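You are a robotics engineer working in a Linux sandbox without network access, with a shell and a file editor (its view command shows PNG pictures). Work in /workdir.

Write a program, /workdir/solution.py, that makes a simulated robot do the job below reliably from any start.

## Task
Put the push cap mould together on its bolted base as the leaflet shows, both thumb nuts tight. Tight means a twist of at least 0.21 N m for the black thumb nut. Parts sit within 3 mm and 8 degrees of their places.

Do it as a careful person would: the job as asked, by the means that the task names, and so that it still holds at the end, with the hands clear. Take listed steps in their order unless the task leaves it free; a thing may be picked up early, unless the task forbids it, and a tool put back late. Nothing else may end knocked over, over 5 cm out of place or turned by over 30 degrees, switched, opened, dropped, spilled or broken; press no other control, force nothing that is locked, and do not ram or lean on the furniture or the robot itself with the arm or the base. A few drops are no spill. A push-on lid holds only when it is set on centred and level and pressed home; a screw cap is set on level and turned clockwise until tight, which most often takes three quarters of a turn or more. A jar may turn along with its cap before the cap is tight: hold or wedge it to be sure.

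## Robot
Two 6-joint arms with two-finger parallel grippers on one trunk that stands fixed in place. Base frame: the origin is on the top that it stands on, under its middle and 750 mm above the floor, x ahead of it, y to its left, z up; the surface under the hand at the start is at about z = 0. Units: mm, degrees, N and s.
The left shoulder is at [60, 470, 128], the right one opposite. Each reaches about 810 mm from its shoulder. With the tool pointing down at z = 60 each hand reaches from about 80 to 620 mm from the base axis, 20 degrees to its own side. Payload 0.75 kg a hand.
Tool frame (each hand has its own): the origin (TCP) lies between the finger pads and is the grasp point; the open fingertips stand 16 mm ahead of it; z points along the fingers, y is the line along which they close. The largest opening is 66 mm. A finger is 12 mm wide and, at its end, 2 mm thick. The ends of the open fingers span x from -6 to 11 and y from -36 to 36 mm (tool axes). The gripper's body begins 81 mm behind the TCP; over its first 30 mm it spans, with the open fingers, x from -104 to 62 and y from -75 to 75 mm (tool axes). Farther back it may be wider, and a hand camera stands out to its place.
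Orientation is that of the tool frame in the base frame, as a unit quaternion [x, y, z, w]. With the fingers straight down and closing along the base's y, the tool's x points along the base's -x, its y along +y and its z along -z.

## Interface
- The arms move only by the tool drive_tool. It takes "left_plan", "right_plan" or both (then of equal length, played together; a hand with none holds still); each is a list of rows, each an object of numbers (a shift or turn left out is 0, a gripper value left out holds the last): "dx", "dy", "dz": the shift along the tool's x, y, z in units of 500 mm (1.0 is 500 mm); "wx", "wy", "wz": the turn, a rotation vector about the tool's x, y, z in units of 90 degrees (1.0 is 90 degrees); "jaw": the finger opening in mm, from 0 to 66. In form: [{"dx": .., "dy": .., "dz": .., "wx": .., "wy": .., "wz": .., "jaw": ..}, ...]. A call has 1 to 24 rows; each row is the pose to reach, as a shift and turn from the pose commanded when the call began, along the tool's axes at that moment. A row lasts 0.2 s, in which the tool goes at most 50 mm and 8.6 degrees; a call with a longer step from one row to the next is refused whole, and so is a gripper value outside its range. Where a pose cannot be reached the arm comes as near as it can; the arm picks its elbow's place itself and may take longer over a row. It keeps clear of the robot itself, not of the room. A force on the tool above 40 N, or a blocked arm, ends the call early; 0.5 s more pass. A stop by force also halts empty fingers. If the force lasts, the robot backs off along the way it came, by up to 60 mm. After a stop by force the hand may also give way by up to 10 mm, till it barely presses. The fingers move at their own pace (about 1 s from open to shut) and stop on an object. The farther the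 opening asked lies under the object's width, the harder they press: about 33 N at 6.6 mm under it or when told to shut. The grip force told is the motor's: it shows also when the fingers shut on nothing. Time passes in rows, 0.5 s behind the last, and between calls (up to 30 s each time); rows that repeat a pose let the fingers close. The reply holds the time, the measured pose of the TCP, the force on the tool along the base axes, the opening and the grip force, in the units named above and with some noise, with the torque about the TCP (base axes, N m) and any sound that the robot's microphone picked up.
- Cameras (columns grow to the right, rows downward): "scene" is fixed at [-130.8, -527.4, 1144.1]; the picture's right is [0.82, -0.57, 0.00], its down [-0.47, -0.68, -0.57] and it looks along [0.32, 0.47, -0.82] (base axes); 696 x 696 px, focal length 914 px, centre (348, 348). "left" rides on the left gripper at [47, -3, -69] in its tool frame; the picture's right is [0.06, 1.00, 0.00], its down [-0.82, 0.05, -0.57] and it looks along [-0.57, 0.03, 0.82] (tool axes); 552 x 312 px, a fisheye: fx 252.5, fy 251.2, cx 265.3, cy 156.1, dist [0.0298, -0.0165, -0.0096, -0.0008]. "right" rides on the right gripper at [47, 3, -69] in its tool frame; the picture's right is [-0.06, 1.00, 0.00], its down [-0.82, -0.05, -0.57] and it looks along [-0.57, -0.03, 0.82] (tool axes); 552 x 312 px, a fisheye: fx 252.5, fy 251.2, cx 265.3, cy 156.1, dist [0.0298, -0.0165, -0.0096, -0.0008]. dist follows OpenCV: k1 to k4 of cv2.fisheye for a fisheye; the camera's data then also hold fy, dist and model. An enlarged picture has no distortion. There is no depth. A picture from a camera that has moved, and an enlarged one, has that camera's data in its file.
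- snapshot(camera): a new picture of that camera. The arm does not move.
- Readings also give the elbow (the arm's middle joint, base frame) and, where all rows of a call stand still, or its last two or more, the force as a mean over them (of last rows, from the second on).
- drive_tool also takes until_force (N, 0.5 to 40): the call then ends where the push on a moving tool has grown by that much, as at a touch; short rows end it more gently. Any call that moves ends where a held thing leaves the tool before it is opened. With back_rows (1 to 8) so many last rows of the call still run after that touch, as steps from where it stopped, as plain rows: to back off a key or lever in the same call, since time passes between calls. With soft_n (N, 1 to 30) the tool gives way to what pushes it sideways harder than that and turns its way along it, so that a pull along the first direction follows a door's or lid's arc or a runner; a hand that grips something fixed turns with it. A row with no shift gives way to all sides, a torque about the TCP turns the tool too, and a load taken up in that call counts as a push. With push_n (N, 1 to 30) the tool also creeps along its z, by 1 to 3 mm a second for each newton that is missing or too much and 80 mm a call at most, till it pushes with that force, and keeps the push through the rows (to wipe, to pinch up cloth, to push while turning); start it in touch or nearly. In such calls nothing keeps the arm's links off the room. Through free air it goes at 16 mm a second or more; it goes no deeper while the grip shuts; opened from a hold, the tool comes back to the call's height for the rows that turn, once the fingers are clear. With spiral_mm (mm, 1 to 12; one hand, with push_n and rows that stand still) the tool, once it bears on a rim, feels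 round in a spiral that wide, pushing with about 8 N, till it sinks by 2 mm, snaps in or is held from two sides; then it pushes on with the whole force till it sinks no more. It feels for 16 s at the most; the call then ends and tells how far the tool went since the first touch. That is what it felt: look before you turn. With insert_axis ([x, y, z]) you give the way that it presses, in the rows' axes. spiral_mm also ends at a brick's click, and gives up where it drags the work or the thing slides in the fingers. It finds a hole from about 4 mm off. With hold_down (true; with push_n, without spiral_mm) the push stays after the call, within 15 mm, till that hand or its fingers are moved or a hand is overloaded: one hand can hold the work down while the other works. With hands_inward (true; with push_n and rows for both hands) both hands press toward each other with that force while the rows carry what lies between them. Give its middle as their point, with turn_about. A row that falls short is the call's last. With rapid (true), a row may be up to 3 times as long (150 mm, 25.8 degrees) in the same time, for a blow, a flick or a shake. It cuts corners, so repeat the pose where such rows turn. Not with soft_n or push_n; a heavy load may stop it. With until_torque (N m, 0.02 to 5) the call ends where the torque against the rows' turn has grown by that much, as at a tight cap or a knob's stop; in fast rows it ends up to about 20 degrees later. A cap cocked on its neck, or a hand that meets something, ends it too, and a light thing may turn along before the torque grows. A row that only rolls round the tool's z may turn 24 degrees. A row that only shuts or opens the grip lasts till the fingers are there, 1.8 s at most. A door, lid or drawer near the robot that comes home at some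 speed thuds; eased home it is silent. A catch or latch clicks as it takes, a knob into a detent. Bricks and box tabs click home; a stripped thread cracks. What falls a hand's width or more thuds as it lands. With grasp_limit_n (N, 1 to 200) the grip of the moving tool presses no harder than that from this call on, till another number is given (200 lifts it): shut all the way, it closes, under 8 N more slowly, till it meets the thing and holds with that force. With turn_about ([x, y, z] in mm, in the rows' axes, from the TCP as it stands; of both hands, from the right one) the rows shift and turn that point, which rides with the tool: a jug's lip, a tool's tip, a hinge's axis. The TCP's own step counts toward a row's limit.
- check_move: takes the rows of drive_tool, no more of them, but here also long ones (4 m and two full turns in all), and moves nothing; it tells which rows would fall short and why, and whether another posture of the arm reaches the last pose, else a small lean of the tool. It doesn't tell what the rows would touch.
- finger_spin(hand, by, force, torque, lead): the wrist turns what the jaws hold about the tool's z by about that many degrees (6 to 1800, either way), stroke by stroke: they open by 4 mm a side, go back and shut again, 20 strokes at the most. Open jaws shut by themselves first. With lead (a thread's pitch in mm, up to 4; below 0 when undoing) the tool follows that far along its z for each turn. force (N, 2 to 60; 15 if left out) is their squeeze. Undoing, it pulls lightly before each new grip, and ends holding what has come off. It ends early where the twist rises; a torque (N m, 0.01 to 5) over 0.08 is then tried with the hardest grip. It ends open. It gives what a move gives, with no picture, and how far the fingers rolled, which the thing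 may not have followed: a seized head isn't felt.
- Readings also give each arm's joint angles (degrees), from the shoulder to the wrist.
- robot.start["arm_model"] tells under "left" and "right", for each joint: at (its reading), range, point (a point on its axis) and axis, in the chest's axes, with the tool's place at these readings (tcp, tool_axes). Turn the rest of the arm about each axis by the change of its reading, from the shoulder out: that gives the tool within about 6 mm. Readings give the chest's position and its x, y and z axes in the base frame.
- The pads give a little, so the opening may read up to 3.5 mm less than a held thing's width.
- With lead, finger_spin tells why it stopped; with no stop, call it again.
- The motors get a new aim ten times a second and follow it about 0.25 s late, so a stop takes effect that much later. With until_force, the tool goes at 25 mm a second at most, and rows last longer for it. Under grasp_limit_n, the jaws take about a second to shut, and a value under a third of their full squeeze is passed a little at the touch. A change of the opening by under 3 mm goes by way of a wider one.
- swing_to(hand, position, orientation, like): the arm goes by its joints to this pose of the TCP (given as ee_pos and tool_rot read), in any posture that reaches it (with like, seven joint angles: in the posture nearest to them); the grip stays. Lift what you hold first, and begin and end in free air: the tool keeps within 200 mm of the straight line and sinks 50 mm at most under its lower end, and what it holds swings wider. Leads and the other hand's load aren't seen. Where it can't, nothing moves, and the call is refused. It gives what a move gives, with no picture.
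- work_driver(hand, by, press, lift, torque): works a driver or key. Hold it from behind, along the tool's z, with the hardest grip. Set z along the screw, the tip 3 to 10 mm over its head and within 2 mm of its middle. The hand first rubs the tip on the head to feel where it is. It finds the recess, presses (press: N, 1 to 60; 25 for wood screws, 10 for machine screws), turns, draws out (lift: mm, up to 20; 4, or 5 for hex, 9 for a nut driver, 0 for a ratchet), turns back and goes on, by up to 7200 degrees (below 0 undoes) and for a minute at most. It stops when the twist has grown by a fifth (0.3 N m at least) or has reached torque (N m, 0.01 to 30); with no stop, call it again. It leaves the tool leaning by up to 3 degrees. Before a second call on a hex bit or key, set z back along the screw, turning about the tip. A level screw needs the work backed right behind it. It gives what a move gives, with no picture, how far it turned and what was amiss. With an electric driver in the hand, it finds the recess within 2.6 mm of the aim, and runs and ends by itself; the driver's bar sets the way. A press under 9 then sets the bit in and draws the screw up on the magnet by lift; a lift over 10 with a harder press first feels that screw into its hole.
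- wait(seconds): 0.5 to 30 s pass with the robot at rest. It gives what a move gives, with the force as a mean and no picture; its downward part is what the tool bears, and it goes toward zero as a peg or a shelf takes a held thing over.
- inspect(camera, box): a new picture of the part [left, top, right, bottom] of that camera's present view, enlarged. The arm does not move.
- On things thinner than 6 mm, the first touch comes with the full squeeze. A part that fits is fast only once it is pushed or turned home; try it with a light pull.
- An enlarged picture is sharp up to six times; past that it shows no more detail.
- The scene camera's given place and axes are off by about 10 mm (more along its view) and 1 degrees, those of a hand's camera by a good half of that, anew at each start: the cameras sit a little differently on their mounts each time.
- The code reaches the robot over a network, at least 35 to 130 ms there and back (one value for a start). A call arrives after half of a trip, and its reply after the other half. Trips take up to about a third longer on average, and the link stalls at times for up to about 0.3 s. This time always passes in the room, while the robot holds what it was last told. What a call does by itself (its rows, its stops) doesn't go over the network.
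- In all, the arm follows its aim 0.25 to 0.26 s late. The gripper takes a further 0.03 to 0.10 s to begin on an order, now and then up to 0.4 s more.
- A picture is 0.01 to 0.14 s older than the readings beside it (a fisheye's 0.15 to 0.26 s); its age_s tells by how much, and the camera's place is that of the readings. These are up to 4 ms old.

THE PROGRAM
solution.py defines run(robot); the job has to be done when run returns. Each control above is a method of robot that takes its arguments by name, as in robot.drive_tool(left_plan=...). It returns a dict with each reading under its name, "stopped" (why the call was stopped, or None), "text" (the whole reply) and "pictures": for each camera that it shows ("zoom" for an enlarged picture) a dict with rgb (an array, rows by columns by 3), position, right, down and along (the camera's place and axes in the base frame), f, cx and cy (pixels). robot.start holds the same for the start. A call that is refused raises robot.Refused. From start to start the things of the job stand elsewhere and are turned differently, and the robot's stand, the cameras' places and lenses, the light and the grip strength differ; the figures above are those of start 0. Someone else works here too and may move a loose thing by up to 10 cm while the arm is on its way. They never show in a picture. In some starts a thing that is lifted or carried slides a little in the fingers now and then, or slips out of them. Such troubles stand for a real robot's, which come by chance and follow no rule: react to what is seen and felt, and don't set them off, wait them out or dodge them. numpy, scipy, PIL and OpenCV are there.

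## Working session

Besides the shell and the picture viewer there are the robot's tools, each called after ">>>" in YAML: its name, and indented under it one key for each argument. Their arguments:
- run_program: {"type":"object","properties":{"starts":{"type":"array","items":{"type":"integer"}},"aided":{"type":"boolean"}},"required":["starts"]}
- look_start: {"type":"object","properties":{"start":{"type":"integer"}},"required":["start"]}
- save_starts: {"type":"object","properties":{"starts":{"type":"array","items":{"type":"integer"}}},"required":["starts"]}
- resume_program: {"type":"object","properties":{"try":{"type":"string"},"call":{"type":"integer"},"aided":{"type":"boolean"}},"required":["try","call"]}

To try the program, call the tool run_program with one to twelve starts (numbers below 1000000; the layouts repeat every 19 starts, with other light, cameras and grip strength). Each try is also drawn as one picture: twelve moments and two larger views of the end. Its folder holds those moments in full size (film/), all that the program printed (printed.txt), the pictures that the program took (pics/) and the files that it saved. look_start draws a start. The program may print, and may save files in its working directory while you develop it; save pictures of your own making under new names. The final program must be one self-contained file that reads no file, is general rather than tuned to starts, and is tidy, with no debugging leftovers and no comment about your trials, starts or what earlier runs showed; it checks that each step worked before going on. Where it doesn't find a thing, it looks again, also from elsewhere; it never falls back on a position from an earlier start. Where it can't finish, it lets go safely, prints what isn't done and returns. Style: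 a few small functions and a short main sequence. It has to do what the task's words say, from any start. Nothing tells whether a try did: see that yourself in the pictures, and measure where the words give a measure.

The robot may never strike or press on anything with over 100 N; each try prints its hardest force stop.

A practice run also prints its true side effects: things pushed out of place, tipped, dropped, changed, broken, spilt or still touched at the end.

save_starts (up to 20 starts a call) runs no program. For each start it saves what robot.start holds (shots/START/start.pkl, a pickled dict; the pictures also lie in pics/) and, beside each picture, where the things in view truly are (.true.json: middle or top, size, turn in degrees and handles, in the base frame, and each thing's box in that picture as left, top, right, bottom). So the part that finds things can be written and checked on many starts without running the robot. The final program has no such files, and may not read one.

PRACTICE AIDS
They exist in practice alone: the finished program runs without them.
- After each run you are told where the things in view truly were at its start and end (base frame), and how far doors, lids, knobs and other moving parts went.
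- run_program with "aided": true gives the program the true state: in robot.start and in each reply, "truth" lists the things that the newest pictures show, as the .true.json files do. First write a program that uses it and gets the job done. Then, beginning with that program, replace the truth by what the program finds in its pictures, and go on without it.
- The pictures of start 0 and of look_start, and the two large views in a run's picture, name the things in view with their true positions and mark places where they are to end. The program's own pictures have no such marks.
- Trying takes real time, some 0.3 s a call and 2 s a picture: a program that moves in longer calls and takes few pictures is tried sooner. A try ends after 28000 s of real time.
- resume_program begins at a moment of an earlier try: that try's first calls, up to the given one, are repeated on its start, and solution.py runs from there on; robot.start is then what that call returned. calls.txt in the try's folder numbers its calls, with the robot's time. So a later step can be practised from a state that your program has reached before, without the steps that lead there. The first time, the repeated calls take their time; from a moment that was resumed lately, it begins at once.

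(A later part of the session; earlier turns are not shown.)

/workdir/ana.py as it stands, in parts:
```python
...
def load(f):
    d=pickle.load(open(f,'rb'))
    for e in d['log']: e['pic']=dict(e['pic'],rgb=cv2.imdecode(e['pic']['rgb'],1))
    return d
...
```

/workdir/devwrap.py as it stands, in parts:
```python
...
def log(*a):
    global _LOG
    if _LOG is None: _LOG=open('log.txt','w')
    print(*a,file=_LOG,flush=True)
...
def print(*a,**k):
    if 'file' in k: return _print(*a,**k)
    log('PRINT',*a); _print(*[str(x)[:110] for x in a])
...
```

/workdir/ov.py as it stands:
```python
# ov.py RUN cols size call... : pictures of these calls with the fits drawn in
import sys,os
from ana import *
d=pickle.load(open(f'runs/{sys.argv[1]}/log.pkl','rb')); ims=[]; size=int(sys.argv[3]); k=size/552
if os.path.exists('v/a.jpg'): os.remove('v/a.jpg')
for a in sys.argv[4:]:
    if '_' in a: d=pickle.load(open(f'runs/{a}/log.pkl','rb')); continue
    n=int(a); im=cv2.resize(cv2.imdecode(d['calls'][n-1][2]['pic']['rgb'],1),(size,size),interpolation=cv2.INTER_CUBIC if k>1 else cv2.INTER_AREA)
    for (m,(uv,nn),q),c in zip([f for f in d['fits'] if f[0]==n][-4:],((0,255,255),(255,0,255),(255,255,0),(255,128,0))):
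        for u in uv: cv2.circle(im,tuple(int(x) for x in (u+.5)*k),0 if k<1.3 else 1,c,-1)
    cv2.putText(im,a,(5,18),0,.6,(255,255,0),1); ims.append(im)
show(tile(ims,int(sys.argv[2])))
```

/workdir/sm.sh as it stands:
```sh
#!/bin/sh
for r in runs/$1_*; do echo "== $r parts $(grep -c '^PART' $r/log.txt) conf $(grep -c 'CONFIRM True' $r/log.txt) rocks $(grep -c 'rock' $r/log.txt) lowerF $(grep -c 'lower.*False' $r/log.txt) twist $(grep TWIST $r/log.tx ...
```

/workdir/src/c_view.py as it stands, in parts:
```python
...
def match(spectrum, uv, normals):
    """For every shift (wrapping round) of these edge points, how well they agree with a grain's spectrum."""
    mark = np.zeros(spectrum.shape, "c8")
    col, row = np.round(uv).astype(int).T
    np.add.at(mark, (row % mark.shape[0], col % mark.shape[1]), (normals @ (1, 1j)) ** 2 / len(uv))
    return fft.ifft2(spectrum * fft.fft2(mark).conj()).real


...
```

>>> run_program:
  starts: [114,115,116,117,118,119,120,121,122,123,124,125]

```text
start 114: the program ran to its end; ended at 1187 s after 681 calls; force stops 0; side effects: none; picture: runs/037_start114/film.png
truly, at the start (base frame, mm): black ejector plate middle [232.0, 248.0, 6.0], turned 88.0 degrees; blue retainer plate middle [216.0, 447.0, 5.0], turned -29.0 degrees; silver core plate middle [465.0, 365.0, 8.0], turned 11.0 degrees; gold cavity plate middle [475.0, 76.0, 10.0], turned 108.0 degrees; ejector pin middle [480.0, -150.0, 39.0], turned -90.0 degrees; red buffer middle [202.0, 118.0, 11.0], turned -169.0 degrees; grey spacer middle [383.0, 165.0, 22.0], turned -23.0 degrees; copper core middle [377.0, -31.0, 11.0], turned -19.0 degrees; brass guide bush middle [424.0, -115.0, 13.0], turned -163.0 degrees; ejector pin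 middle [480.0, -200.0, 39.0], turned -90.0 degrees; red buffer middle [229.0, 362.0, 11.0], turned 156.0 degrees; grey spacer middle [156.0, -82.0, 22.0], turned 69.0 degrees; copper core middle [369.0, -95.0, 11.0], turned 90.0 degrees; brass guide bush middle [484.0, -57.0, 13.0], turned -13.0 degrees; steel sprue bush middle [152.0, -138.0, 16.0], turned -110.0 degrees; black thumb nut middle [188.0, 54.0, 8.0], turned -147.0 degrees
truly, at the end (base frame, mm): black ejector plate middle [305.0, 50.0, 22.0], turned 90.0 degrees; blue retainer plate middle [305.0, 50.0, 33.0], turned -90.0 degrees; silver core plate middle [305.0, 50.0, 69.0], turned -90.0 degrees; gold cavity plate middle [305.0, 50.0, 87.0], turned 90.0 degrees; ejector pin middle [305.0, 77.0, 57.0], turned -59.0 degrees; red buffer middle [305.0, 23.0, 49.0], turned -169.0 degrees; grey spacer middle [305.0, 114.0, 38.0], turned -55.0 degrees; copper core middle [305.0, 77.0, 80.0], turned 56.0 degrees; brass guide bush middle [305.0, -14.0, 92.0], turned -133.0 degrees; ejector pin middle [305.0, 23.0, 57.0], turned -60.0 degrees; red buffer middle [304.0, 77.0, 49.0], turned 127.0 degrees; grey spacer middle [305.0, -14.0, 38.0], turned 69.0 degrees; copper core middle [305.0, 23.0, 80.0], turned 120.0 degrees; brass guide bush middle [305.0, 114.0, 92.0], turned 29.0 degrees; steel sprue bush middle [305.0, 50.0, 93.0], turned -125.0 degrees; black thumb nut middle [305.0, 114.0, 112.0], turned 168.0 degrees
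The mould is put together and both thumb nuts are tight.

start 115: the program ran to its end; ended at 1205 s after 686 calls; force stops 0; side effects: none; picture: runs/037_start115/film.png
truly, at the start (base frame, mm): black ejector plate middle [195.0, 80.0, 6.0], turned 60.0 degrees; blue retainer plate middle [218.0, 270.0, 5.0], turned 19.0 degrees; silver core plate middle [453.0, 247.0, 8.0], turned 77.0 degrees; gold cavity plate middle [441.0, 42.0, 10.0], turned 67.0 degrees; ejector pin middle [480.0, -150.0, 39.0], turned -90.0 degrees; red buffer middle [341.0, 369.0, 11.0], turned 155.0 degrees; grey spacer middle [388.0, -86.0, 22.0], turned 25.0 degrees; copper core middle [531.0, -315.0, 11.0], turned -121.0 degrees; brass guide bush middle [67.0, -158.0, 13.0], turned -73.0 degrees; ejector pin middle [480.0, -200.0, 39.0], turned -90.0 degrees; red buffer middle [273.0, 352.0, 11.0], turned -57.0 degrees; grey spacer middle [372.0, -193.0, 22.0], turned 101.0 degrees; copper core middle [196.0, -42.0, 11.0], turned 104.0 degrees; brass guide bush middle [166.0, -155.0, 13.0], turned -47.0 degrees; steel sprue bush middle [582.0, -251.0, 16.0], turned 4.0 degrees; black thumb nut middle [301.0, -236.0, 8.0], turned -133.0 degrees
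truly, at the end (base frame, mm): black ejector plate middle [305.0, 50.0, 22.0], turned 90.0 degrees; blue retainer plate middle [305.0, 50.0, 33.0], turned -90.0 degrees; silver core plate middle [305.0, 50.0, 69.0], turned 90.0 degrees; gold cavity plate middle [305.0, 50.0, 87.0], turned 90.0 degrees; red buffer middle [305.0, 76.0, 49.0], turned 94.0 degrees; grey spacer middle [305.0, 114.0, 38.0], turned 58.0 degrees; brass guide bush middle [305.0, -14.0, 92.0], turned -105.0 degrees; red buffer middle [305.0, 23.0, 49.0], turned -102.0 degrees; grey spacer middle [305.0, -14.0, 38.0], turned 129.0 degrees; copper core middle [305.0, 76.0, 80.0], turned 118.0 degrees; brass guide bush middle [305.0, 114.0, 92.0], turned -35.0 degrees; steel sprue bush middle [305.0, 50.0, 93.0], turned 48.0 degrees; black thumb nut middle [305.0, 114.0, 112.0], turned -136.0 degrees; black thumb nut middle [305.0, -14.0, 112.0], turned 34.0 degrees; red push cap middle [335.0, 560.0, 9.0], turned -90.0 degrees; black handle collar middle [480.0, 582.0, 63.0], turned 90.0 degrees
The mould is put together and both thumb nuts are tight.

start 116: the program ran to its end; ended at 1193 s after 709 calls; force stops 0; side effects: none; picture: runs/037_start116/film.png
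truly, at the start (base frame, mm): black ejector plate middle [183.0, 226.0, 6.0], turned -176.0 degrees; blue retainer plate middle [423.0, 188.0, 5.0], turned 44.0 degrees; silver core plate middle [397.0, 437.0, 8.0], turned -166.0 degrees; gold cavity plate middle [480.0, 5.0, 10.0], turned -86.0 degrees; ejector pin middle [480.0, -150.0, 39.0], turned -90.0 degrees; red buffer middle [391.0, 338.0, 11.0], turned 66.0 degrees; grey spacer middle [112.0, -185.0, 22.0], turned 52.0 degrees; copper core middle [428.0, -234.0, 11.0], turned 88.0 degrees; brass guide bush middle [178.0, -33.0, 13.0], turned -137.0 degrees; ejector pin middle [480.0, -200.0, 39.0], turned -90.0 degrees; red buffer middle [300.0, 358.0, 11.0], turned -62.0 degrees; grey spacer middle [226.0, 35.0, 22.0], turned 131.0 degrees; copper core middle [280.0, -132.0, 11.0], turned -136.0 degrees; brass guide bush middle [510.0, -117.0, 13.0], turned 77.0 degrees; steel sprue bush middle [546.0, -252.0, 16.0], turned -16.0 degrees; black thumb nut middle [414.0, 41.0, 8.0], turned -5.0 degrees
truly, at the end (base frame, mm): black ejector plate middle [305.0, 50.0, 22.0], turned 90.0 degrees; blue retainer plate middle [305.0, 50.0, 33.0], turned -90.0 degrees; silver core plate middle [305.0, 50.0, 69.0], turned 90.0 degrees; gold cavity plate middle [305.0, 50.0, 87.0], turned -90.0 degrees; grey spacer middle [305.0, -13.0, 38.0], turned 53.0 degrees; copper core middle [305.0, 23.0, 80.0], turned 133.0 degrees; brass guide bush middle [305.0, 114.0, 92.0], turned -131.0 degrees; red buffer middle [304.0, 76.0, 49.0], turned -98.0 degrees; grey spacer middle [305.0, 114.0, 38.0], turned 118.0 degrees; copper core middle [305.0, 77.0, 80.0], turned -136.0 degrees; brass guide bush middle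 [305.0, -14.0, 92.0], turned 117.0 degrees; steel sprue bush middle [305.0, 51.0, 93.0], turned 14.0 degrees; black thumb nut middle [305.0, 114.0, 112.0], turned -49.0 degrees; black thumb nut middle [305.0, -14.0, 112.0], turned 57.0 degrees; black handle collar middle [480.0, 582.0, 63.0], turned 90.0 degrees; red push cap middle [335.0, 560.0, 9.0], turned -90.0 degrees
The mould is put together and both thumb nuts are tight.

start 117: the program ran to its end; ended at 1188 s after 678 calls; force stops 0; side effects: none; picture: runs/037_start117/film.png
truly, at the start (base frame, mm): black ejector plate middle [194.0, 231.0, 6.0], turned 92.0 degrees; blue retainer plate middle [368.0, 274.0, 5.0], turned -94.0 degrees; silver core plate middle [465.0, 280.0, 8.0], turned -90.0 degrees; gold cavity plate middle [435.0, 134.0, 10.0], turned -14.0 degrees; ejector pin middle [480.0, -150.0, 39.0], turned -90.0 degrees; red buffer middle [340.0, 408.0, 11.0], turned -72.0 degrees; grey spacer middle [178.0, 124.0, 22.0], turned -31.0 degrees; copper core middle [330.0, -246.0, 11.0], turned -127.0 degrees; brass guide bush middle [410.0, -239.0, 13.0], turned 24.0 degrees; ejector pin middle [480.0, -200.0, 39.0], turned -90.0 degrees; red buffer middle [258.0, 222.0, 11.0], turned -97.0 degrees; grey spacer middle [478.0, -325.0, 22.0], turned 110.0 degrees; copper core middle [158.0, -205.0, 11.0], turned 170.0 degrees; brass guide bush middle [320.0, -141.0, 13.0], turned 117.0 degrees; steel sprue bush middle [444.0, -80.0, 16.0], turned 54.0 degrees; black thumb nut middle [213.0, -64.0, 8.0], turned 3.0 degrees
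truly, at the end (base frame, mm): black ejector plate middle [305.0, 50.0, 22.0], turned 90.0 degrees; blue retainer plate middle [305.0, 50.0, 33.0], turned -90.0 degrees; silver core plate middle [305.0, 50.0, 69.0], turned -90.0 degrees; gold cavity plate middle [305.0, 50.0, 87.0], turned -90.0 degrees; red buffer middle [305.0, 77.0, 49.0], turned -131.0 degrees; grey spacer middle [305.0, 114.0, 38.0], turned -30.0 degrees; copper core middle [306.0, 23.0, 80.0], turned -95.0 degrees; brass guide bush middle [305.0, -14.0, 92.0], turned -58.0 degrees; ejector pin middle [305.0, 23.0, 57.0], turned -43.0 degrees; red buffer middle [306.0, 23.0, 49.0], turned -139.0 degrees; grey spacer middle [305.0, -14.0, 38.0], turned 156.0 degrees; copper core middle [305.0, 76.0, 80.0], turned -174.0 degrees; brass guide bush middle [305.0, 114.0, 92.0], turned 147.0 degrees; steel sprue bush middle [305.0, 50.0, 93.0], turned 70.0 degrees; black thumb nut middle [305.0, 114.0, 112.0], turned -3.0 degrees; black thumb nut middle [305.0, -14.0, 112.0], turned -96.0 degrees
The mould is put together and both thumb nuts are tight.

start 118: the program ran to its end; ended at 1097 s after 634 calls; force stops 0; side effects: none; picture: runs/037_start118/film.png
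truly, at the start (base frame, mm): black ejector plate middle [35.0, 130.0, 6.0], turned 14.0 degrees; blue retainer plate middle [306.0, 239.0, 5.0], turned -58.0 degrees; silver core plate middle [199.0, 325.0, 8.0], turned -92.0 degrees; gold cavity plate middle [373.0, -4.0, 10.0], turned 104.0 degrees; ejector pin middle [380.0, -150.0, 39.0], turned -90.0 degrees; red buffer middle [431.0, 402.0, 11.0], turned 33.0 degrees; grey spacer middle [194.0, -150.0, 22.0], turned 42.0 degrees; copper core middle [110.0, -48.0, 11.0], turned 57.0 degrees; brass guide bush middle [471.0, -275.0, 13.0], turned -171.0 degrees; ejector pin middle [380.0, -200.0, 39.0], turned -90.0 degrees; red buffer middle [258.0, 330.0, 11.0], turned -178.0 degrees; grey spacer middle [104.0, -209.0, 22.0], turned 92.0 degrees; copper core middle [299.0, -323.0, 11.0], turned -177.0 degrees; brass guide bush middle [170.0, -96.0, 13.0], turned -109.0 degrees; steel sprue bush middle [258.0, -275.0, 16.0], turned -16.0 degrees; black thumb nut middle [485.0, -194.0, 8.0], turned -89.0 degrees
truly, at the end (base frame, mm): black ejector plate middle [205.0, 50.0, 22.0], turned -90.0 degrees; blue retainer plate middle [205.0, 50.0, 33.0], turned -90.0 degrees; silver core plate middle [205.0, 50.0, 69.0], turned -90.0 degrees; gold cavity plate middle [205.0, 50.0, 87.0], turned 90.0 degrees; red buffer middle [205.0, 77.0, 49.0], turned -13.0 degrees; grey spacer middle [205.0, 114.0, 38.0], turned 41.0 degrees; brass guide bush middle [205.0, -14.0, 92.0], turned -130.0 degrees; red buffer middle [205.0, 24.0, 49.0], turned 122.0 degrees; grey spacer middle [205.0, -14.0, 38.0], turned 77.0 degrees; brass guide bush middle [205.0, 114.0, 92.0], turned -113.0 degrees; steel sprue bush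 middle [205.0, 50.0, 93.0], turned 13.0 degrees; black thumb nut middle [205.0, -14.0, 112.0], turned -155.0 degrees; black thumb nut middle [205.0, 114.0, 112.0], turned 117.0 degrees; black handle collar middle [380.0, 582.0, 63.0], turned 90.0 degrees; red push cap middle [235.0, 560.0, 9.0], turned -90.0 degrees; black valve stopper middle [280.0, 655.0, 14.0], turned -90.0 degrees
The mould is put together and both thumb nuts are tight.

start 119: the program ran to its end; ended at 1165 s after 644 calls; force stops 0; side effects: none; picture: runs/037_start119/film.png
truly, at the start (base frame, mm): black ejector plate middle [114.0, 282.0, 6.0], turned 152.0 degrees; blue retainer plate middle [252.0, 327.0, 5.0], turned -46.0 degrees; silver core plate middle [392.0, 295.0, 8.0], turned 76.0 degrees; gold cavity plate middle [425.0, 91.0, 10.0], turned -105.0 degrees; ejector pin middle [430.0, -150.0, 39.0], turned -90.0 degrees; red buffer middle [154.0, 376.0, 11.0], turned -104.0 degrees; grey spacer middle [189.0, 184.0, 22.0], turned 153.0 degrees; copper core middle [214.0, -116.0, 11.0], turned 104.0 degrees; brass guide bush middle [341.0, -223.0, 13.0], turned -161.0 degrees; ejector pin middle [430.0, -200.0, 39.0], turned -90.0 degrees; red buffer middle [250.0, 459.0, 11.0], turned 161.0 degrees; grey spacer middle [174.0, -5.0, 22.0], turned -33.0 degrees; copper core middle [269.0, -280.0, 11.0], turned -30.0 degrees; brass guide bush middle [434.0, -341.0, 13.0], turned -114.0 degrees; steel sprue bush middle [448.0, -99.0, 16.0], turned 39.0 degrees; black thumb nut middle [340.0, -104.0, 8.0], turned 110.0 degrees
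truly, at the end (base frame, mm): black ejector plate middle [255.0, 50.0, 22.0], turned 90.0 degrees; blue retainer plate middle [255.0, 50.0, 33.0], turned -90.0 degrees; silver core plate middle [255.0, 50.0, 69.0], turned 90.0 degrees; gold cavity plate middle [255.0, 49.0, 87.0], turned -90.0 degrees; ejector pin middle [255.0, 77.0, 57.0], turned -59.0 degrees; red buffer middle [255.0, 24.0, 49.0], turned -149.0 degrees; grey spacer middle [255.0, 114.0, 38.0], turned 138.0 degrees; copper core middle [255.0, 77.0, 80.0], turned 104.0 degrees; brass guide bush middle [255.0, 114.0, 92.0], turned -103.0 degrees; ejector pin middle [255.0, 23.0, 57.0], turned -46.0 degrees; red buffer middle [255.0, 77.0, 49.0], turned 87.0 degrees; grey spacer middle [255.0, -14.0, 38.0], turned -32.0 degrees; copper core middle [255.0, 23.0, 80.0], turned 0.0 degrees; brass guide bush middle [255.0, -14.0, 92.0], turned -74.0 degrees; steel sprue bush middle [255.0, 49.0, 93.0], turned 58.0 degrees; black thumb nut middle [255.0, 114.0, 112.0], turned 104.0 degrees
The mould is put together and both thumb nuts are tight.

start 120: the program ran to its end; ended at 1144 s after 652 calls; force stops 0; side effects: none; picture: runs/037_start120/film.png
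truly, at the start (base frame, mm): black ejector plate middle [221.0, 241.0, 6.0], turned 4.0 degrees; blue retainer plate middle [259.0, 365.0, 5.0], turned 41.0 degrees; silver core plate middle [427.0, 146.0, 8.0], turned -77.0 degrees; gold cavity plate middle [446.0, -72.0, 10.0], turned -11.0 degrees; ejector pin middle [480.0, -150.0, 39.0], turned -90.0 degrees; red buffer middle [528.0, 297.0, 11.0], turned -154.0 degrees; grey spacer middle [155.0, 13.0, 22.0], turned 20.0 degrees; copper core middle [205.0, -66.0, 11.0], turned -68.0 degrees; brass guide bush middle [211.0, -237.0, 13.0], turned -66.0 degrees; ejector pin middle [480.0, -200.0, 39.0], turned -90.0 degrees; red buffer middle [327.0, 230.0, 11.0], turned -3.0 degrees; grey spacer middle [220.0, 98.0, 22.0], turned 158.0 degrees; copper core middle [502.0, -343.0, 11.0], turned -145.0 degrees; brass guide bush middle [328.0, -294.0, 13.0], turned -162.0 degrees; steel sprue bush middle [263.0, -108.0, 16.0], turned 40.0 degrees; black thumb nut middle [411.0, -205.0, 8.0], turned 96.0 degrees
truly, at the end (base frame, mm): black ejector plate middle [305.0, 49.0, 22.0], turned -90.0 degrees; blue retainer plate middle [305.0, 50.0, 33.0], turned -90.0 degrees; silver core plate middle [305.0, 50.0, 69.0], turned -90.0 degrees; gold cavity plate middle [305.0, 49.0, 87.0], turned 90.0 degrees; grey spacer middle [305.0, -14.0, 38.0], turned 22.0 degrees; copper core middle [305.0, 77.0, 80.0], turned -44.0 degrees; brass guide bush middle [305.0, 114.0, 92.0], turned -39.0 degrees; red buffer middle [306.0, 23.0, 49.0], turned -49.0 degrees; grey spacer middle [305.0, 114.0, 38.0], turned -180.0 degrees; copper core middle [305.0, 23.0, 80.0], turned -88.0 degrees; brass guide bush middle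 [305.0, -14.0, 92.0], turned -134.0 degrees; steel sprue bush middle [305.0, 49.0, 93.0], turned 42.0 degrees; black thumb nut middle [305.0, -14.0, 112.0], turned 55.0 degrees; black thumb nut middle [305.0, 114.0, 112.0], turned -75.0 degrees; black handle collar middle [480.0, 582.0, 63.0], turned 90.0 degrees; red push cap middle [335.0, 560.0, 9.0], turned -90.0 degrees
The mould is put together and both thumb nuts are tight.

start 121: the program ran to its end; ended at 1169 s after 638 calls; force stops 0; side effects: none; picture: runs/037_start121/film.png
truly, at the start (base frame, mm): black ejector plate middle [151.0, 218.0, 6.0], turned 154.0 degrees; blue retainer plate middle [219.0, 382.0, 5.0], turned -148.0 degrees; silver core plate middle [439.0, 265.0, 8.0], turned 90.0 degrees; gold cavity plate middle [464.0, 11.0, 10.0], turned -82.0 degrees; ejector pin middle [480.0, -150.0, 39.0], turned -90.0 degrees; red buffer middle [470.0, 380.0, 11.0], turned 30.0 degrees; grey spacer middle [192.0, 41.0, 22.0], turned -179.0 degrees; copper core middle [222.0, -21.0, 11.0], turned 93.0 degrees; brass guide bush middle [207.0, -101.0, 13.0], turned -93.0 degrees; ejector pin middle [480.0, -200.0, 39.0], turned -90.0 degrees; red buffer middle [545.0, 313.0, 11.0], turned 21.0 degrees; grey spacer middle [458.0, -357.0, 22.0], turned 25.0 degrees; copper core middle [325.0, -168.0, 11.0], turned 91.0 degrees; brass guide bush middle [341.0, -271.0, 13.0], turned -56.0 degrees; steel sprue bush middle [394.0, -201.0, 16.0], turned 39.0 degrees; black thumb nut middle [368.0, 96.0, 8.0], turned -88.0 degrees
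truly, at the end (base frame, mm): black ejector plate middle [305.0, 50.0, 22.0], turned 90.0 degrees; blue retainer plate middle [305.0, 50.0, 33.0], turned 90.0 degrees; silver core plate middle [305.0, 50.0, 69.0], turned 90.0 degrees; gold cavity plate middle [305.0, 50.0, 87.0], turned -90.0 degrees; grey spacer middle [305.0, 114.0, 38.0], turned -179.0 degrees; copper core middle [306.0, 77.0, 80.0], turned 44.0 degrees; brass guide bush middle [305.0, 114.0, 92.0], turned -77.0 degrees; red buffer middle [305.0, 23.0, 49.0], turned -151.0 degrees; grey spacer middle [305.0, -14.0, 38.0], turned 88.0 degrees; copper core middle [306.0, 23.0, 80.0], turned 121.0 degrees; brass guide bush middle [305.0, -14.0, 92.0], turned -26.0 degrees; steel sprue bush middle [305.0, 50.0, 93.0], turned 52.0 degrees; black thumb nut middle [305.0, 114.0, 112.0], turned -18.0 degrees; black thumb nut middle [305.0, -14.0, 112.0], turned -167.0 degrees; black handle collar middle [480.0, 582.0, 63.0], turned 90.0 degrees; red push cap middle [335.0, 560.0, 9.0], turned -90.0 degrees
The mould is put together and both thumb nuts are tight.

start 122: the program ran to its end; ended at 1215 s after 681 calls; force stops 0; side effects: none; picture: runs/037_start122/film.png
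truly, at the start (base frame, mm): black ejector plate middle [266.0, 279.0, 6.0], turned -41.0 degrees; blue retainer plate middle [343.0, 383.0, 5.0], turned -1.0 degrees; silver core plate middle [489.0, 311.0, 8.0], turned 88.0 degrees; gold cavity plate middle [458.0, 59.0, 10.0], turned -92.0 degrees; ejector pin middle [480.0, -150.0, 39.0], turned -90.0 degrees; red buffer middle [281.0, 192.0, 11.0], turned -43.0 degrees; grey spacer middle [416.0, -279.0, 22.0], turned 94.0 degrees; copper core middle [206.0, 17.0, 11.0], turned 102.0 degrees; brass guide bush middle [541.0, -207.0, 13.0], turned 147.0 degrees; ejector pin middle [480.0, -200.0, 39.0], turned -90.0 degrees; red buffer middle [424.0, 341.0, 11.0], turned 143.0 degrees; grey spacer middle [205.0, 80.0, 22.0], turned -39.0 degrees; copper core middle [249.0, -87.0, 11.0], turned -141.0 degrees; brass guide bush middle [343.0, -101.0, 13.0], turned -156.0 degrees; steel sprue bush middle [178.0, -250.0, 16.0], turned 140.0 degrees; black thumb nut middle [311.0, -317.0, 8.0], turned -136.0 degrees
truly, at the end (base frame, mm): black ejector plate middle [305.0, 50.0, 22.0], turned -90.0 degrees; blue retainer plate middle [305.0, 50.0, 33.0], turned -90.0 degrees; silver core plate middle [305.0, 50.0, 69.0], turned 90.0 degrees; gold cavity plate middle [305.0, 50.0, 87.0], turned -90.0 degrees; red buffer middle [305.0, 23.0, 49.0], turned -74.0 degrees; grey spacer middle [305.0, -14.0, 38.0], turned 139.0 degrees; copper core middle [305.0, 77.0, 80.0], turned 117.0 degrees; brass guide bush middle [305.0, -14.0, 92.0], turned -141.0 degrees; grey spacer middle [305.0, 114.0, 38.0], turned -37.0 degrees; copper core middle [306.0, 23.0, 80.0], turned -125.0 degrees; brass guide bush middle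 [305.0, 114.0, 92.0], turned -129.0 degrees; steel sprue bush middle [305.0, 50.0, 93.0], turned 140.0 degrees; black thumb nut middle [305.0, -14.0, 112.0], turned 176.0 degrees; black thumb nut middle [305.0, 114.0, 112.0], turned -49.0 degrees; red push cap middle [335.0, 560.0, 9.0], turned -90.0 degrees; gold trim ring middle [290.0, 655.0, 5.0], turned -90.0 degrees
The mould is put together and both thumb nuts are tight.

start 123: the program ran to its end; ended at 1146 s after 640 calls; force stops 0; side effects: none; picture: runs/037_start123/film.png
truly, at the start (base frame, mm): black ejector plate middle [208.0, 360.0, 6.0], turned 92.0 degrees; blue retainer plate middle [-56.0, 242.0, 5.0], turned 18.0 degrees; silver core plate middle [311.0, 283.0, 8.0], turned -111.0 degrees; gold cavity plate middle [324.0, 11.0, 10.0], turned 101.0 degrees; ejector pin middle [330.0, -200.0, 39.0], turned -90.0 degrees; red buffer middle [73.0, 27.0, 11.0], turned -96.0 degrees; grey spacer middle [13.0, -200.0, 22.0], turned -10.0 degrees; copper core middle [104.0, -334.0, 11.0], turned 58.0 degrees; brass guide bush middle [227.0, -381.0, 13.0], turned 47.0 degrees; ejector pin middle [330.0, -250.0, 39.0], turned -90.0 degrees; red buffer middle [191.0, 147.0, 11.0], turned 132.0 degrees; grey spacer middle [221.0, -141.0, 22.0], turned -164.0 degrees; copper core middle [63.0, -272.0, 11.0], turned 83.0 degrees; brass guide bush middle [164.0, -189.0, 13.0], turned -176.0 degrees; steel sprue bush middle [231.0, -264.0, 16.0], turned -58.0 degrees; black thumb nut middle [170.0, -347.0, 8.0], turned -12.0 degrees
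truly, at the end (base frame, mm): black ejector plate middle [155.0, 0.0, 22.0], turned 90.0 degrees; blue retainer plate middle [155.0, 1.0, 33.0], turned 90.0 degrees; silver core plate middle [155.0, 0.0, 69.0], turned -90.0 degrees; gold cavity plate middle [156.0, 0.0, 87.0], turned 90.0 degrees; grey spacer middle [155.0, -64.0, 38.0], turned -36.0 degrees; brass guide bush middle [155.0, -64.0, 92.0], turned 90.0 degrees; red buffer middle [155.0, 28.0, 49.0], turned 133.0 degrees; grey spacer middle [155.0, 64.0, 38.0], turned -149.0 degrees; brass guide bush middle [155.0, 64.0, 92.0], turned -166.0 degrees; steel sprue bush middle [156.0, 0.0, 93.0], turned -28.0 degrees; black thumb nut middle [155.0, -64.0, 112.0], turned -11.0 degrees; black thumb nut middle [155.0, 64.0, 112.0], turned -90.0 degrees; black handle collar middle [330.0, 532.0, 63.0], turned 90.0 degrees; red push cap middle [185.0, 510.0, 9.0], turned -90.0 degrees; black valve stopper middle [230.0, 605.0, 14.0], turned -90.0 degrees; yellow valve pin middle [315.0, 695.0, 19.0], turned -90.0 degrees
The mould is put together and both thumb nuts are tight.

start 124: the program ran to its end; ended at 1192 s after 657 calls; force stops 0; side effects: none; picture: runs/037_start124/film.png
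truly, at the start (base frame, mm): black ejector plate middle [524.0, 401.0, 6.0], turned 144.0 degrees; blue retainer plate middle [373.0, 272.0, 5.0], turned -94.0 degrees; silver core plate middle [172.0, 219.0, 8.0], turned 76.0 degrees; gold cavity plate middle [416.0, 111.0, 10.0], turned -110.0 degrees; ejector pin middle [480.0, -150.0, 39.0], turned -90.0 degrees; red buffer middle [153.0, 358.0, 11.0], turned -75.0 degrees; grey spacer middle [218.0, -277.0, 22.0], turned -107.0 degrees; copper core middle [168.0, -24.0, 11.0], turned 153.0 degrees; brass guide bush middle [406.0, -328.0, 13.0], turned 128.0 degrees; ejector pin middle [480.0, -200.0, 39.0], turned -90.0 degrees; red buffer middle [301.0, 446.0, 11.0], turned 140.0 degrees; grey spacer middle [574.0, -264.0, 22.0], turned -126.0 degrees; copper core middle [401.0, -259.0, 11.0], turned -67.0 degrees; brass guide bush middle [369.0, -88.0, 13.0], turned -41.0 degrees; steel sprue bush middle [154.0, -168.0, 16.0], turned -8.0 degrees; black thumb nut middle [177.0, 38.0, 8.0], turned 173.0 degrees
truly, at the end (base frame, mm): black ejector plate middle [305.0, 50.0, 22.0], turned 90.0 degrees; blue retainer plate middle [305.0, 50.0, 33.0], turned -90.0 degrees; silver core plate middle [305.0, 50.0, 69.0], turned 90.0 degrees; gold cavity plate middle [305.0, 50.0, 87.0], turned -90.0 degrees; red buffer middle [305.0, 22.0, 49.0], turned 44.0 degrees; grey spacer middle [305.0, -14.0, 38.0], turned -92.0 degrees; copper core middle [306.0, 77.0, 80.0], turned 168.0 degrees; brass guide bush middle [305.0, -14.0, 92.0], turned 166.0 degrees; ejector pin middle [305.0, 23.0, 57.0], turned -16.0 degrees; red buffer middle [306.0, 77.0, 49.0], turned 65.0 degrees; grey spacer middle [305.0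, 114.0, 38.0], turned -61.0 degrees; copper core middle [306.0, 23.0, 80.0], turned -21.0 degrees; brass guide bush middle [305.0, 114.0, 92.0], turned 4.0 degrees; steel sprue bush middle [306.0, 50.0, 93.0], turned -23.0 degrees; black thumb nut middle [305.0, 114.0, 112.0], turned 142.0 degrees; black thumb nut middle [305.0, -14.0, 112.0], turned -9.0 degrees
The mould is put together and both thumb nuts are tight.

start 125: the program ran to its end; ended at 1182 s after 633 calls; force stops 0; side effects: none; picture: runs/037_start125/film.png
truly, at the start (base frame, mm): black ejector plate middle [205.0, 507.0, 6.0], turned 159.0 degrees; blue retainer plate middle [341.0, 312.0, 5.0], turned 91.0 degrees; silver core plate middle [399.0, 478.0, 8.0], turned -90.0 degrees; gold cavity plate middle [465.0, 116.0, 10.0], turned -82.0 degrees; ejector pin middle [480.0, -100.0, 39.0], turned -90.0 degrees; red buffer middle [99.0, 301.0, 11.0], turned -174.0 degrees; grey spacer middle [348.0, -45.0, 22.0], turned 122.0 degrees; copper core middle [292.0, -269.0, 11.0], turned -95.0 degrees; brass guide bush middle [395.0, 46.0, 13.0], turned -66.0 degrees; ejector pin middle [480.0, -150.0, 39.0], turned -90.0 degrees; red buffer middle [233.0, 349.0, 11.0], turned -157.0 degrees; grey spacer middle [630.0, -185.0, 22.0], turned -125.0 degrees; copper core middle [210.0, -73.0, 11.0], turned 148.0 degrees; brass guide bush middle [190.0, 70.0, 13.0], turned 35.0 degrees; steel sprue bush middle [154.0, -178.0, 16.0], turned -23.0 degrees; black thumb nut middle [358.0, -185.0, 8.0], turned -178.0 degrees
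truly, at the end (base frame, mm): black ejector plate middle [305.0, 100.0, 22.0], turned 90.0 degrees; blue retainer plate middle [305.0, 100.0, 33.0], turned 90.0 degrees; silver core plate middle [305.0, 100.0, 69.0], turned 90.0 degrees; gold cavity plate middle [305.0, 100.0, 87.0], turned -90.0 degrees; red buffer middle [305.0, 73.0, 49.0], turned 171.0 degrees; grey spacer middle [305.0, 164.0, 38.0], turned 153.0 degrees; copper core middle [305.0, 73.0, 80.0], turned -63.0 degrees; brass guide bush middle [305.0, 36.0, 92.0], turned -104.0 degrees; red buffer middle [305.0, 127.0, 49.0], turned 159.0 degrees; grey spacer middle [305.0, 36.0, 38.0], turned -80.0 degrees; copper core middle [305.0, 127.0, 80.0], turned 149.0 degrees; brass guide bush middle [305.0, 164.0, 92.0], turned 66.0 degrees; steel sprue bush middle [306.0, 99.0, 93.0], turned -8.0 degrees; black thumb nut middle [305.0, 36.0, 112.0], turned 156.0 degrees; black thumb nut middle [305.0, 164.0, 112.0], turned 127.0 degrees; black handle collar middle [480.0, 632.0, 63.0], turned 90.0 degrees
The mould is put together and both thumb nuts are tight.
```

```bash
cd /workdir; mkdir -p bak/src037 && cp src/*.py bak/src037/; ./sm.sh 037 4 | sed 's/runs\/037_//; s/stopped in row//' | cut -c1-125
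```

```text
== start114 parts 17 conf 19 rocks 1 lowerF 0 twist 0.39 0.40  END real 1518 cpu 110
SETBACK #155 part 4 the blue retainer plate has slid too far in the fingers
== start115 parts 17 conf 19 rocks 0 lowerF 0 twist 0.28 0.32 0.37  END real 1771 cpu 108
== start116 parts 17 conf 19 rocks 3 lowerF 1 twist 0.34 0.28 0.34  END real 1805 cpu 105
SETBACK #298 part 9  11 (left hand): the held thing left the tool
SETBACK #409 part 12 the fingers were held up on their way to the gold cavity plate
SETBACK #413 part 12 the gold cavity plate is not where it was
== start117 parts 17 conf 19 rocks 1 lowerF 0 twist 0.40 0.36  END real 1625 cpu 98
SETBACK #153 part 4 the fingers missed the blue retainer plate
SETBACK #158 part 4 the blue retainer plate is not where it was
== start118 parts 17 conf 19 rocks 0 lowerF 0 twist 0.36 0.36  END real 1595 cpu 102
SETBACK #192 part 6 the red buffer is not where it was
== start119 parts 17 conf 19 rocks 1 lowerF 0 twist 0.28 0.35 0.39  END real 1660 cpu 103
== start120 parts 17 conf 19 rocks 0 lowerF 0 twist 0.36 0.46  END real 1502 cpu 99
SETBACK #255 part 8  1 (left hand): the held thing left the tool
SETBACK #519 part 16  6 (right hand): the held thing left the tool
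== start121 parts 17 conf 19 rocks 3 lowerF 1 twist 0.25 0.39 0.41  END real 1694 cpu 98
SETBACK #189 part 5 the red buffer is not where it was
== start122 parts 17 conf 19 rocks 3 lowerF 1 twist 0.39 0.36  END real 1522 cpu 106
== start123 parts 17 conf 19 rocks 0 lowerF 0 twist 0.29 0.28 0.29 0.28  END real 1673 cpu 92
== start124 parts 17 conf 19 rocks 1 lowerF 0 twist 0.35 0.37  END real 1723 cpu 107
SETBACK #75 part 1 the fingers missed the black ejector plate
SETBACK #79 part 1 the black ejector plate is not where it was
== start125 parts 17 conf 19 rocks 1 lowerF 0 twist 0.43 0.39  END real 1609 cpu 112
SETBACK #78 part 1 the black ejector plate does not lie in the fingers as it should
```

```bash
cd /workdir && grep -n -B12 -A14 "SETBACK #78" runs/037_start125/log.txt | cut -d: -f2- | sed 's/^[0-9]*-//; s/ err \[[^]]*\]//' | tr -s ' ' | cut -c1-150; grep -B8 "SETBACK #409" runs/037_start116/log.txt | sed 's/ err \[[^]]*\]//' | tr -s ' ' | cut -c1-150;  grep -A3 "#413 look" runs/037_start116/log.txt | tr -s ' ' | cut -c1-150
```

```text
PLAN black ejector plate [196. 508. 0.] left c1.1 lean20 left c0.6 lean6
 #70 t145 l p45 [225.2 496.8 85.6] F [0.6, -0.2, 3.7] o 66.0
 #71 look f540
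 close 0.71 [198.4 506.5 1.5] t0 d [ 2.2 -1. 1.5 -0.1 0. 0.1]
 #72 t147 l p15 [204.9 504.1 34.5] F [1.6, -0.8, 3.3] o 66.0
 #73 t148 l p8 [205. 504.9 22.6] F [0.5, -1.0, 4.8] o 66.0
 #74 t150 l p7 [205.2 504.6 19.4] F [-0.6, 0.9, 2.2] o 66.0
 crept [ 0.59 0.21 -0.37] [-0.1 0.18 0.44]
 #75 jaws 0 -> 55.5 31.6 [204.6 504.7 18.4]
 #76 t154 l p12 [194.6 505.5 28. ] F [1.2, 2.7, -20.1] o 55.5
 #77 t158 l p45 [158.6 158.4 76.5] F [-0.1, -1.3, -1.6] o 56.4
 #78 look f440
SETBACK #78 part 1 the black ejector plate does not lie in the fingers as it should
 #79 t164 l p15 [163.3 157. 9.9] F [1.4, -4.2, 3.8] o 55.5
 #80 t165 l p15 [160.5 160.2 6.5] F [0.8, -1.8, 1.8] o 55.5
 #81 t167 l p7 [160.4 159.8 1.9] F [1.1, -1.4, 10.9] o 55.5
 #82 t168 l p7 [160.4 159.8 1.8] F [0.4, 0.9, 14.4] o 55.5
 #83 t169 l p7 [162.7 153.8 18.8] F [0.2, -2.8, -1.7] o 55.5
 #84 jaws 66 -> 65.9 0.1 [162.7 153.8 18.8]
 #85 t172 l p15 [161.7 156.3 46.5] F [-0.4, 0.5, -4.9] o 65.9
PLAN black ejector plate [160. 160. 0.] left c0.1 lean6 None
 #86 t175 l p45 [163.6 149.1 90.7] F [1.8, -0.5, 3.7] o 65.9
 #87 look f546
 close 0.71 [160.4 161.5 1.1] t0 d [ 0.4 1.5 1.1 0. -0.4 0.2]
 #88 t178 l p15 [160.3 157.7 35.6] F [2.1, -0.4, 2.7] o 65.9
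 #89 t179 l p8 [161.5 156.9 20.7] F [-1.1, -0.2, 3.3] o 65.9
 crept [-0.07 -0.62 1.03] [0.24 0.04 0.26]
 #404 t657 r p45 [ 313. -449. 268.4] F [7.8, 2.0, 4.2] o 35.8
 #405 t662 l p45 [478.3 36.4 92.2] F [0.8, -1.7, 4.2] o 65.7
 #406 look f462
 close 0.80 [482. 8. 2.5] t0 d [ 0.7 -0.3 2.5 0.2 -0.1 0.2]
 #407 t664 l p15 [482.3 9.3 46.5] F [-13.2, 14.4, -0.2] o 65.7
 #408 t665 l p8 [485.6 7.3 40.2] F [4.4, -3.8, 15.1] o 65.3
 #409 t667 l p7 [485.3 7.1 40.4] F [-2.1, 2.6, 13.2] o 65.8
 crept [ 3.56 -1.97 17.18] [-1.24 -1.03 0.76]
SETBACK #409 part 12 the fingers were held up on their way to the gold cavity plate
 #413 look f463
SETBACK #413 part 12 the gold cavity plate is not where it was
 close 0.02 [482. 8. 2.5] t0 d [ 0. 0. 0. 0. 0. -0.]
 #414 jaws 66 -> 65.7 0.1 [481. 38. 94.5]
```

```bash
cd /workdir && python3 ov.py 037_start125 3 400 78 87 $(grep -A12 "#87 look" runs/037_start125/log.txt | grep look | sed -n '2p' | sed -E 's/ *#([0-9]+).*/\1/'); grep -A14 "#87 look" runs/037_start125/log.txt | grep hold
```

```text
    hold 0.83 [-0.73 -0.11  0.4   0.44  0.58 -0.13]
```

View /workdir/v/a.jpg

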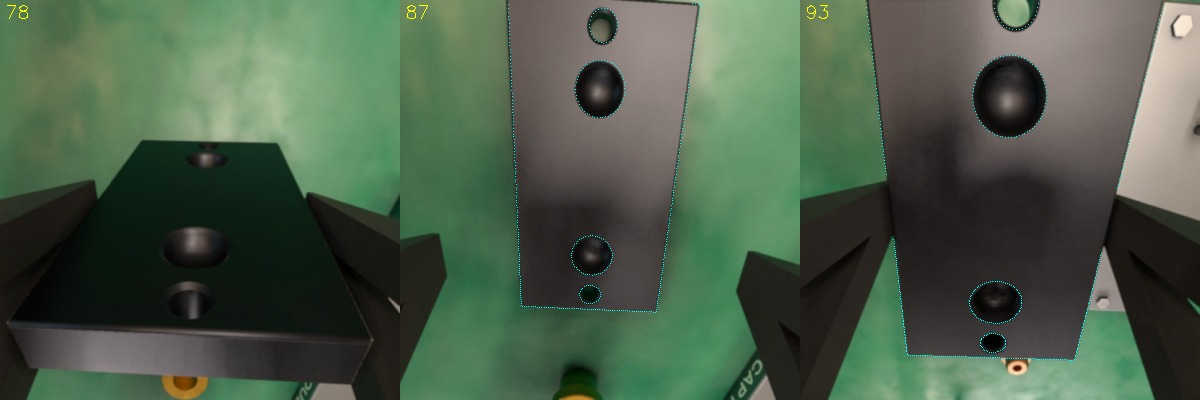

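```bash
cd /workdir && for r in 030_start49 032_start68 033_start87; do grep -A14 -m1 "PLAN black ej" runs/$r/log.txt | grep -E "PLAN|p12|hold" | sed 's/ err \[[^]]*\]//' | tr -s ' ' | cut -c1-120; done; cat > t44.py <<'E'
import re,glob,numpy as np
H=[];F=[]
for r in sorted(glob.glob('runs/03[0237]_*/log.txt')):
    for l in open(r):
        if l.startswith('PLAN'): plan=l.strip(); first=True
        m=re.match(r'  #(\d+) t\d+ . p12 .* F \[(.*)\] o',l)
        if m:
            f=eval(m[2])
            if f[2]<-12: print('LIFT',r[5:-8],m[1],f,re.sub(' +',' ',plan)[5:70])
        m=re.match(r'    hold (\S+) \[(.*)\]',l)
        if m and 'plate' in plan and first:
            first=False; H.append(abs(float(m[2].split()[4])))
print(len(H),np.sort(H)[-16:])
E
python3 t44.py; python3 - <<'E'
import pickle
d=pickle.load(open('/workdir/runs/037_start125/log.pkl','rb'))
for n in (72,75,76,77): e=d['calls'][n-1][2]; print(n,e['left_joint angles'],e['left_torque'],e['left_opening'],e['left_grip_force'],len(d['calls'][n-1][1]['left_plan']))
E
ls runs/037_start125/film | tr '\n' ' '
```

```text
PLAN black ejector plate [197. 508. 0.] left c1.0 lean20 left c0.6 lean6
 #76 t139 l p12 [197.2 506.4 27.6] F [1.3, 0.8, -18.0] o 55.7
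PLAN black ejector plate [198. 508. 0.] left c0.9 lean20 left c0.6 lean6
 #76 t148 l p12 [198.2 505.4 28.6] F [-0.1, 0.2, -17.0] o 56.0
LIFT 030_start41 78 (-0.2, 0.1, -13.0) black ejector plate [198. 233. 0.] left c0.4 lean6 None
LIFT 030_start43 75 (-0.5, -0.8, -12.2) black ejector plate [111. 283. 0.] left c0.2 lean6 None
LIFT 030_start49 76 (1.3, 0.8, -18.0) black ejector plate [197. 508. 0.] left c1.0 lean20 left c0.6 lea
LIFT 032_start57 77 (0.2, 0.2, -12.1) black ejector plate [229. 250. 0.] left c0.1 lean6 None
LIFT 032_start57 145 (0.0, -2.9, -13.7) blue retainer plate [211. 450. 0.] left c1.9 lean6 None
LIFT 032_start69 83 (-0.2, 0.1, -17.7) black ejector plate [109. 322. 2.] left c0.8 lean20 left c0.6 lea
LIFT 032_start70 76 (-0.1, 1.5, -12.3) black ejector plate [230. 357. 0.] left c0.2 lean6 None
LIFT 033_start79 76 (-0.6, -0.9, -12.9) black ejector plate [198. 233. 0.] left c0.4 lean6 None
LIFT 033_start83 76 (0.7, 0.1, -12.3) black ejector plate [154. 220. 0.] left c0.2 lean6 None
LIFT 033_start87 76 (-0.1, 0.2, -17.0) black ejector plate [198. 508. 0.] left c0.9 lean20 left c0.6 lea
LIFT 037_start114 153 (0.7, -1.2, -13.4) blue retainer plate [211. 448. 0.] left c1.7 lean6 None
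LIFT 037_start118 75 (-0.1, -1.4, -12.5) black ejector plate [ 33. 126. 0.] left c0.6 lean6 None
LIFT 037_start119 76 (-2.1, -1.7, -12.2) black ejector plate [111. 283. 0.] left c0.2 lean6 None
LIFT 037_start122 76 (0.4, 0.6, -12.2) black ejector plate [269. 277. 0.] left c0.1 lean6 None
LIFT 037_start125 76 (1.2, 2.7, -20.1) black ejector plate [196. 508. 0.] left c1.1 lean20 left c0.6 lea
194 [ 1.01  1.01  1.07  1.09  1.1   1.1   1.12  1.19  1.19  1.33  1.57  1.6
  1.92 42.62 46.52 51.01]
72 [-1.8, -11.2, 0.0, 146.5, -10.2, 62.1, -20.1] [-0.08, 0.11, -0.02] 66.0 0.1 7
75 [-2.2, -8.1, 0.0, 147.8, -10.5, 57.8, -19.4] [-0.41, -0.09, -0.1] 55.5 31.6 1
76 [-1.9, -13.9, 0.0, 146.4, -9.9, 64.9, -21.0] [0.16, -0.75, -0.04] 55.5 31.5 6
77 [73.4, 13.7, 0.0, 101.1, -1.5, 83.1, -1.6] [0.1, -0.07, 0.06] 56.4 31.8 19
00_0s.png 01_34s.png 02_74s.png 03_145s.png 04_203s.png 05_287s.png 06_398s.png 07_552s.png 08_759s.png 09_895s.png 10_1047s.png 11_1182s.png 
```

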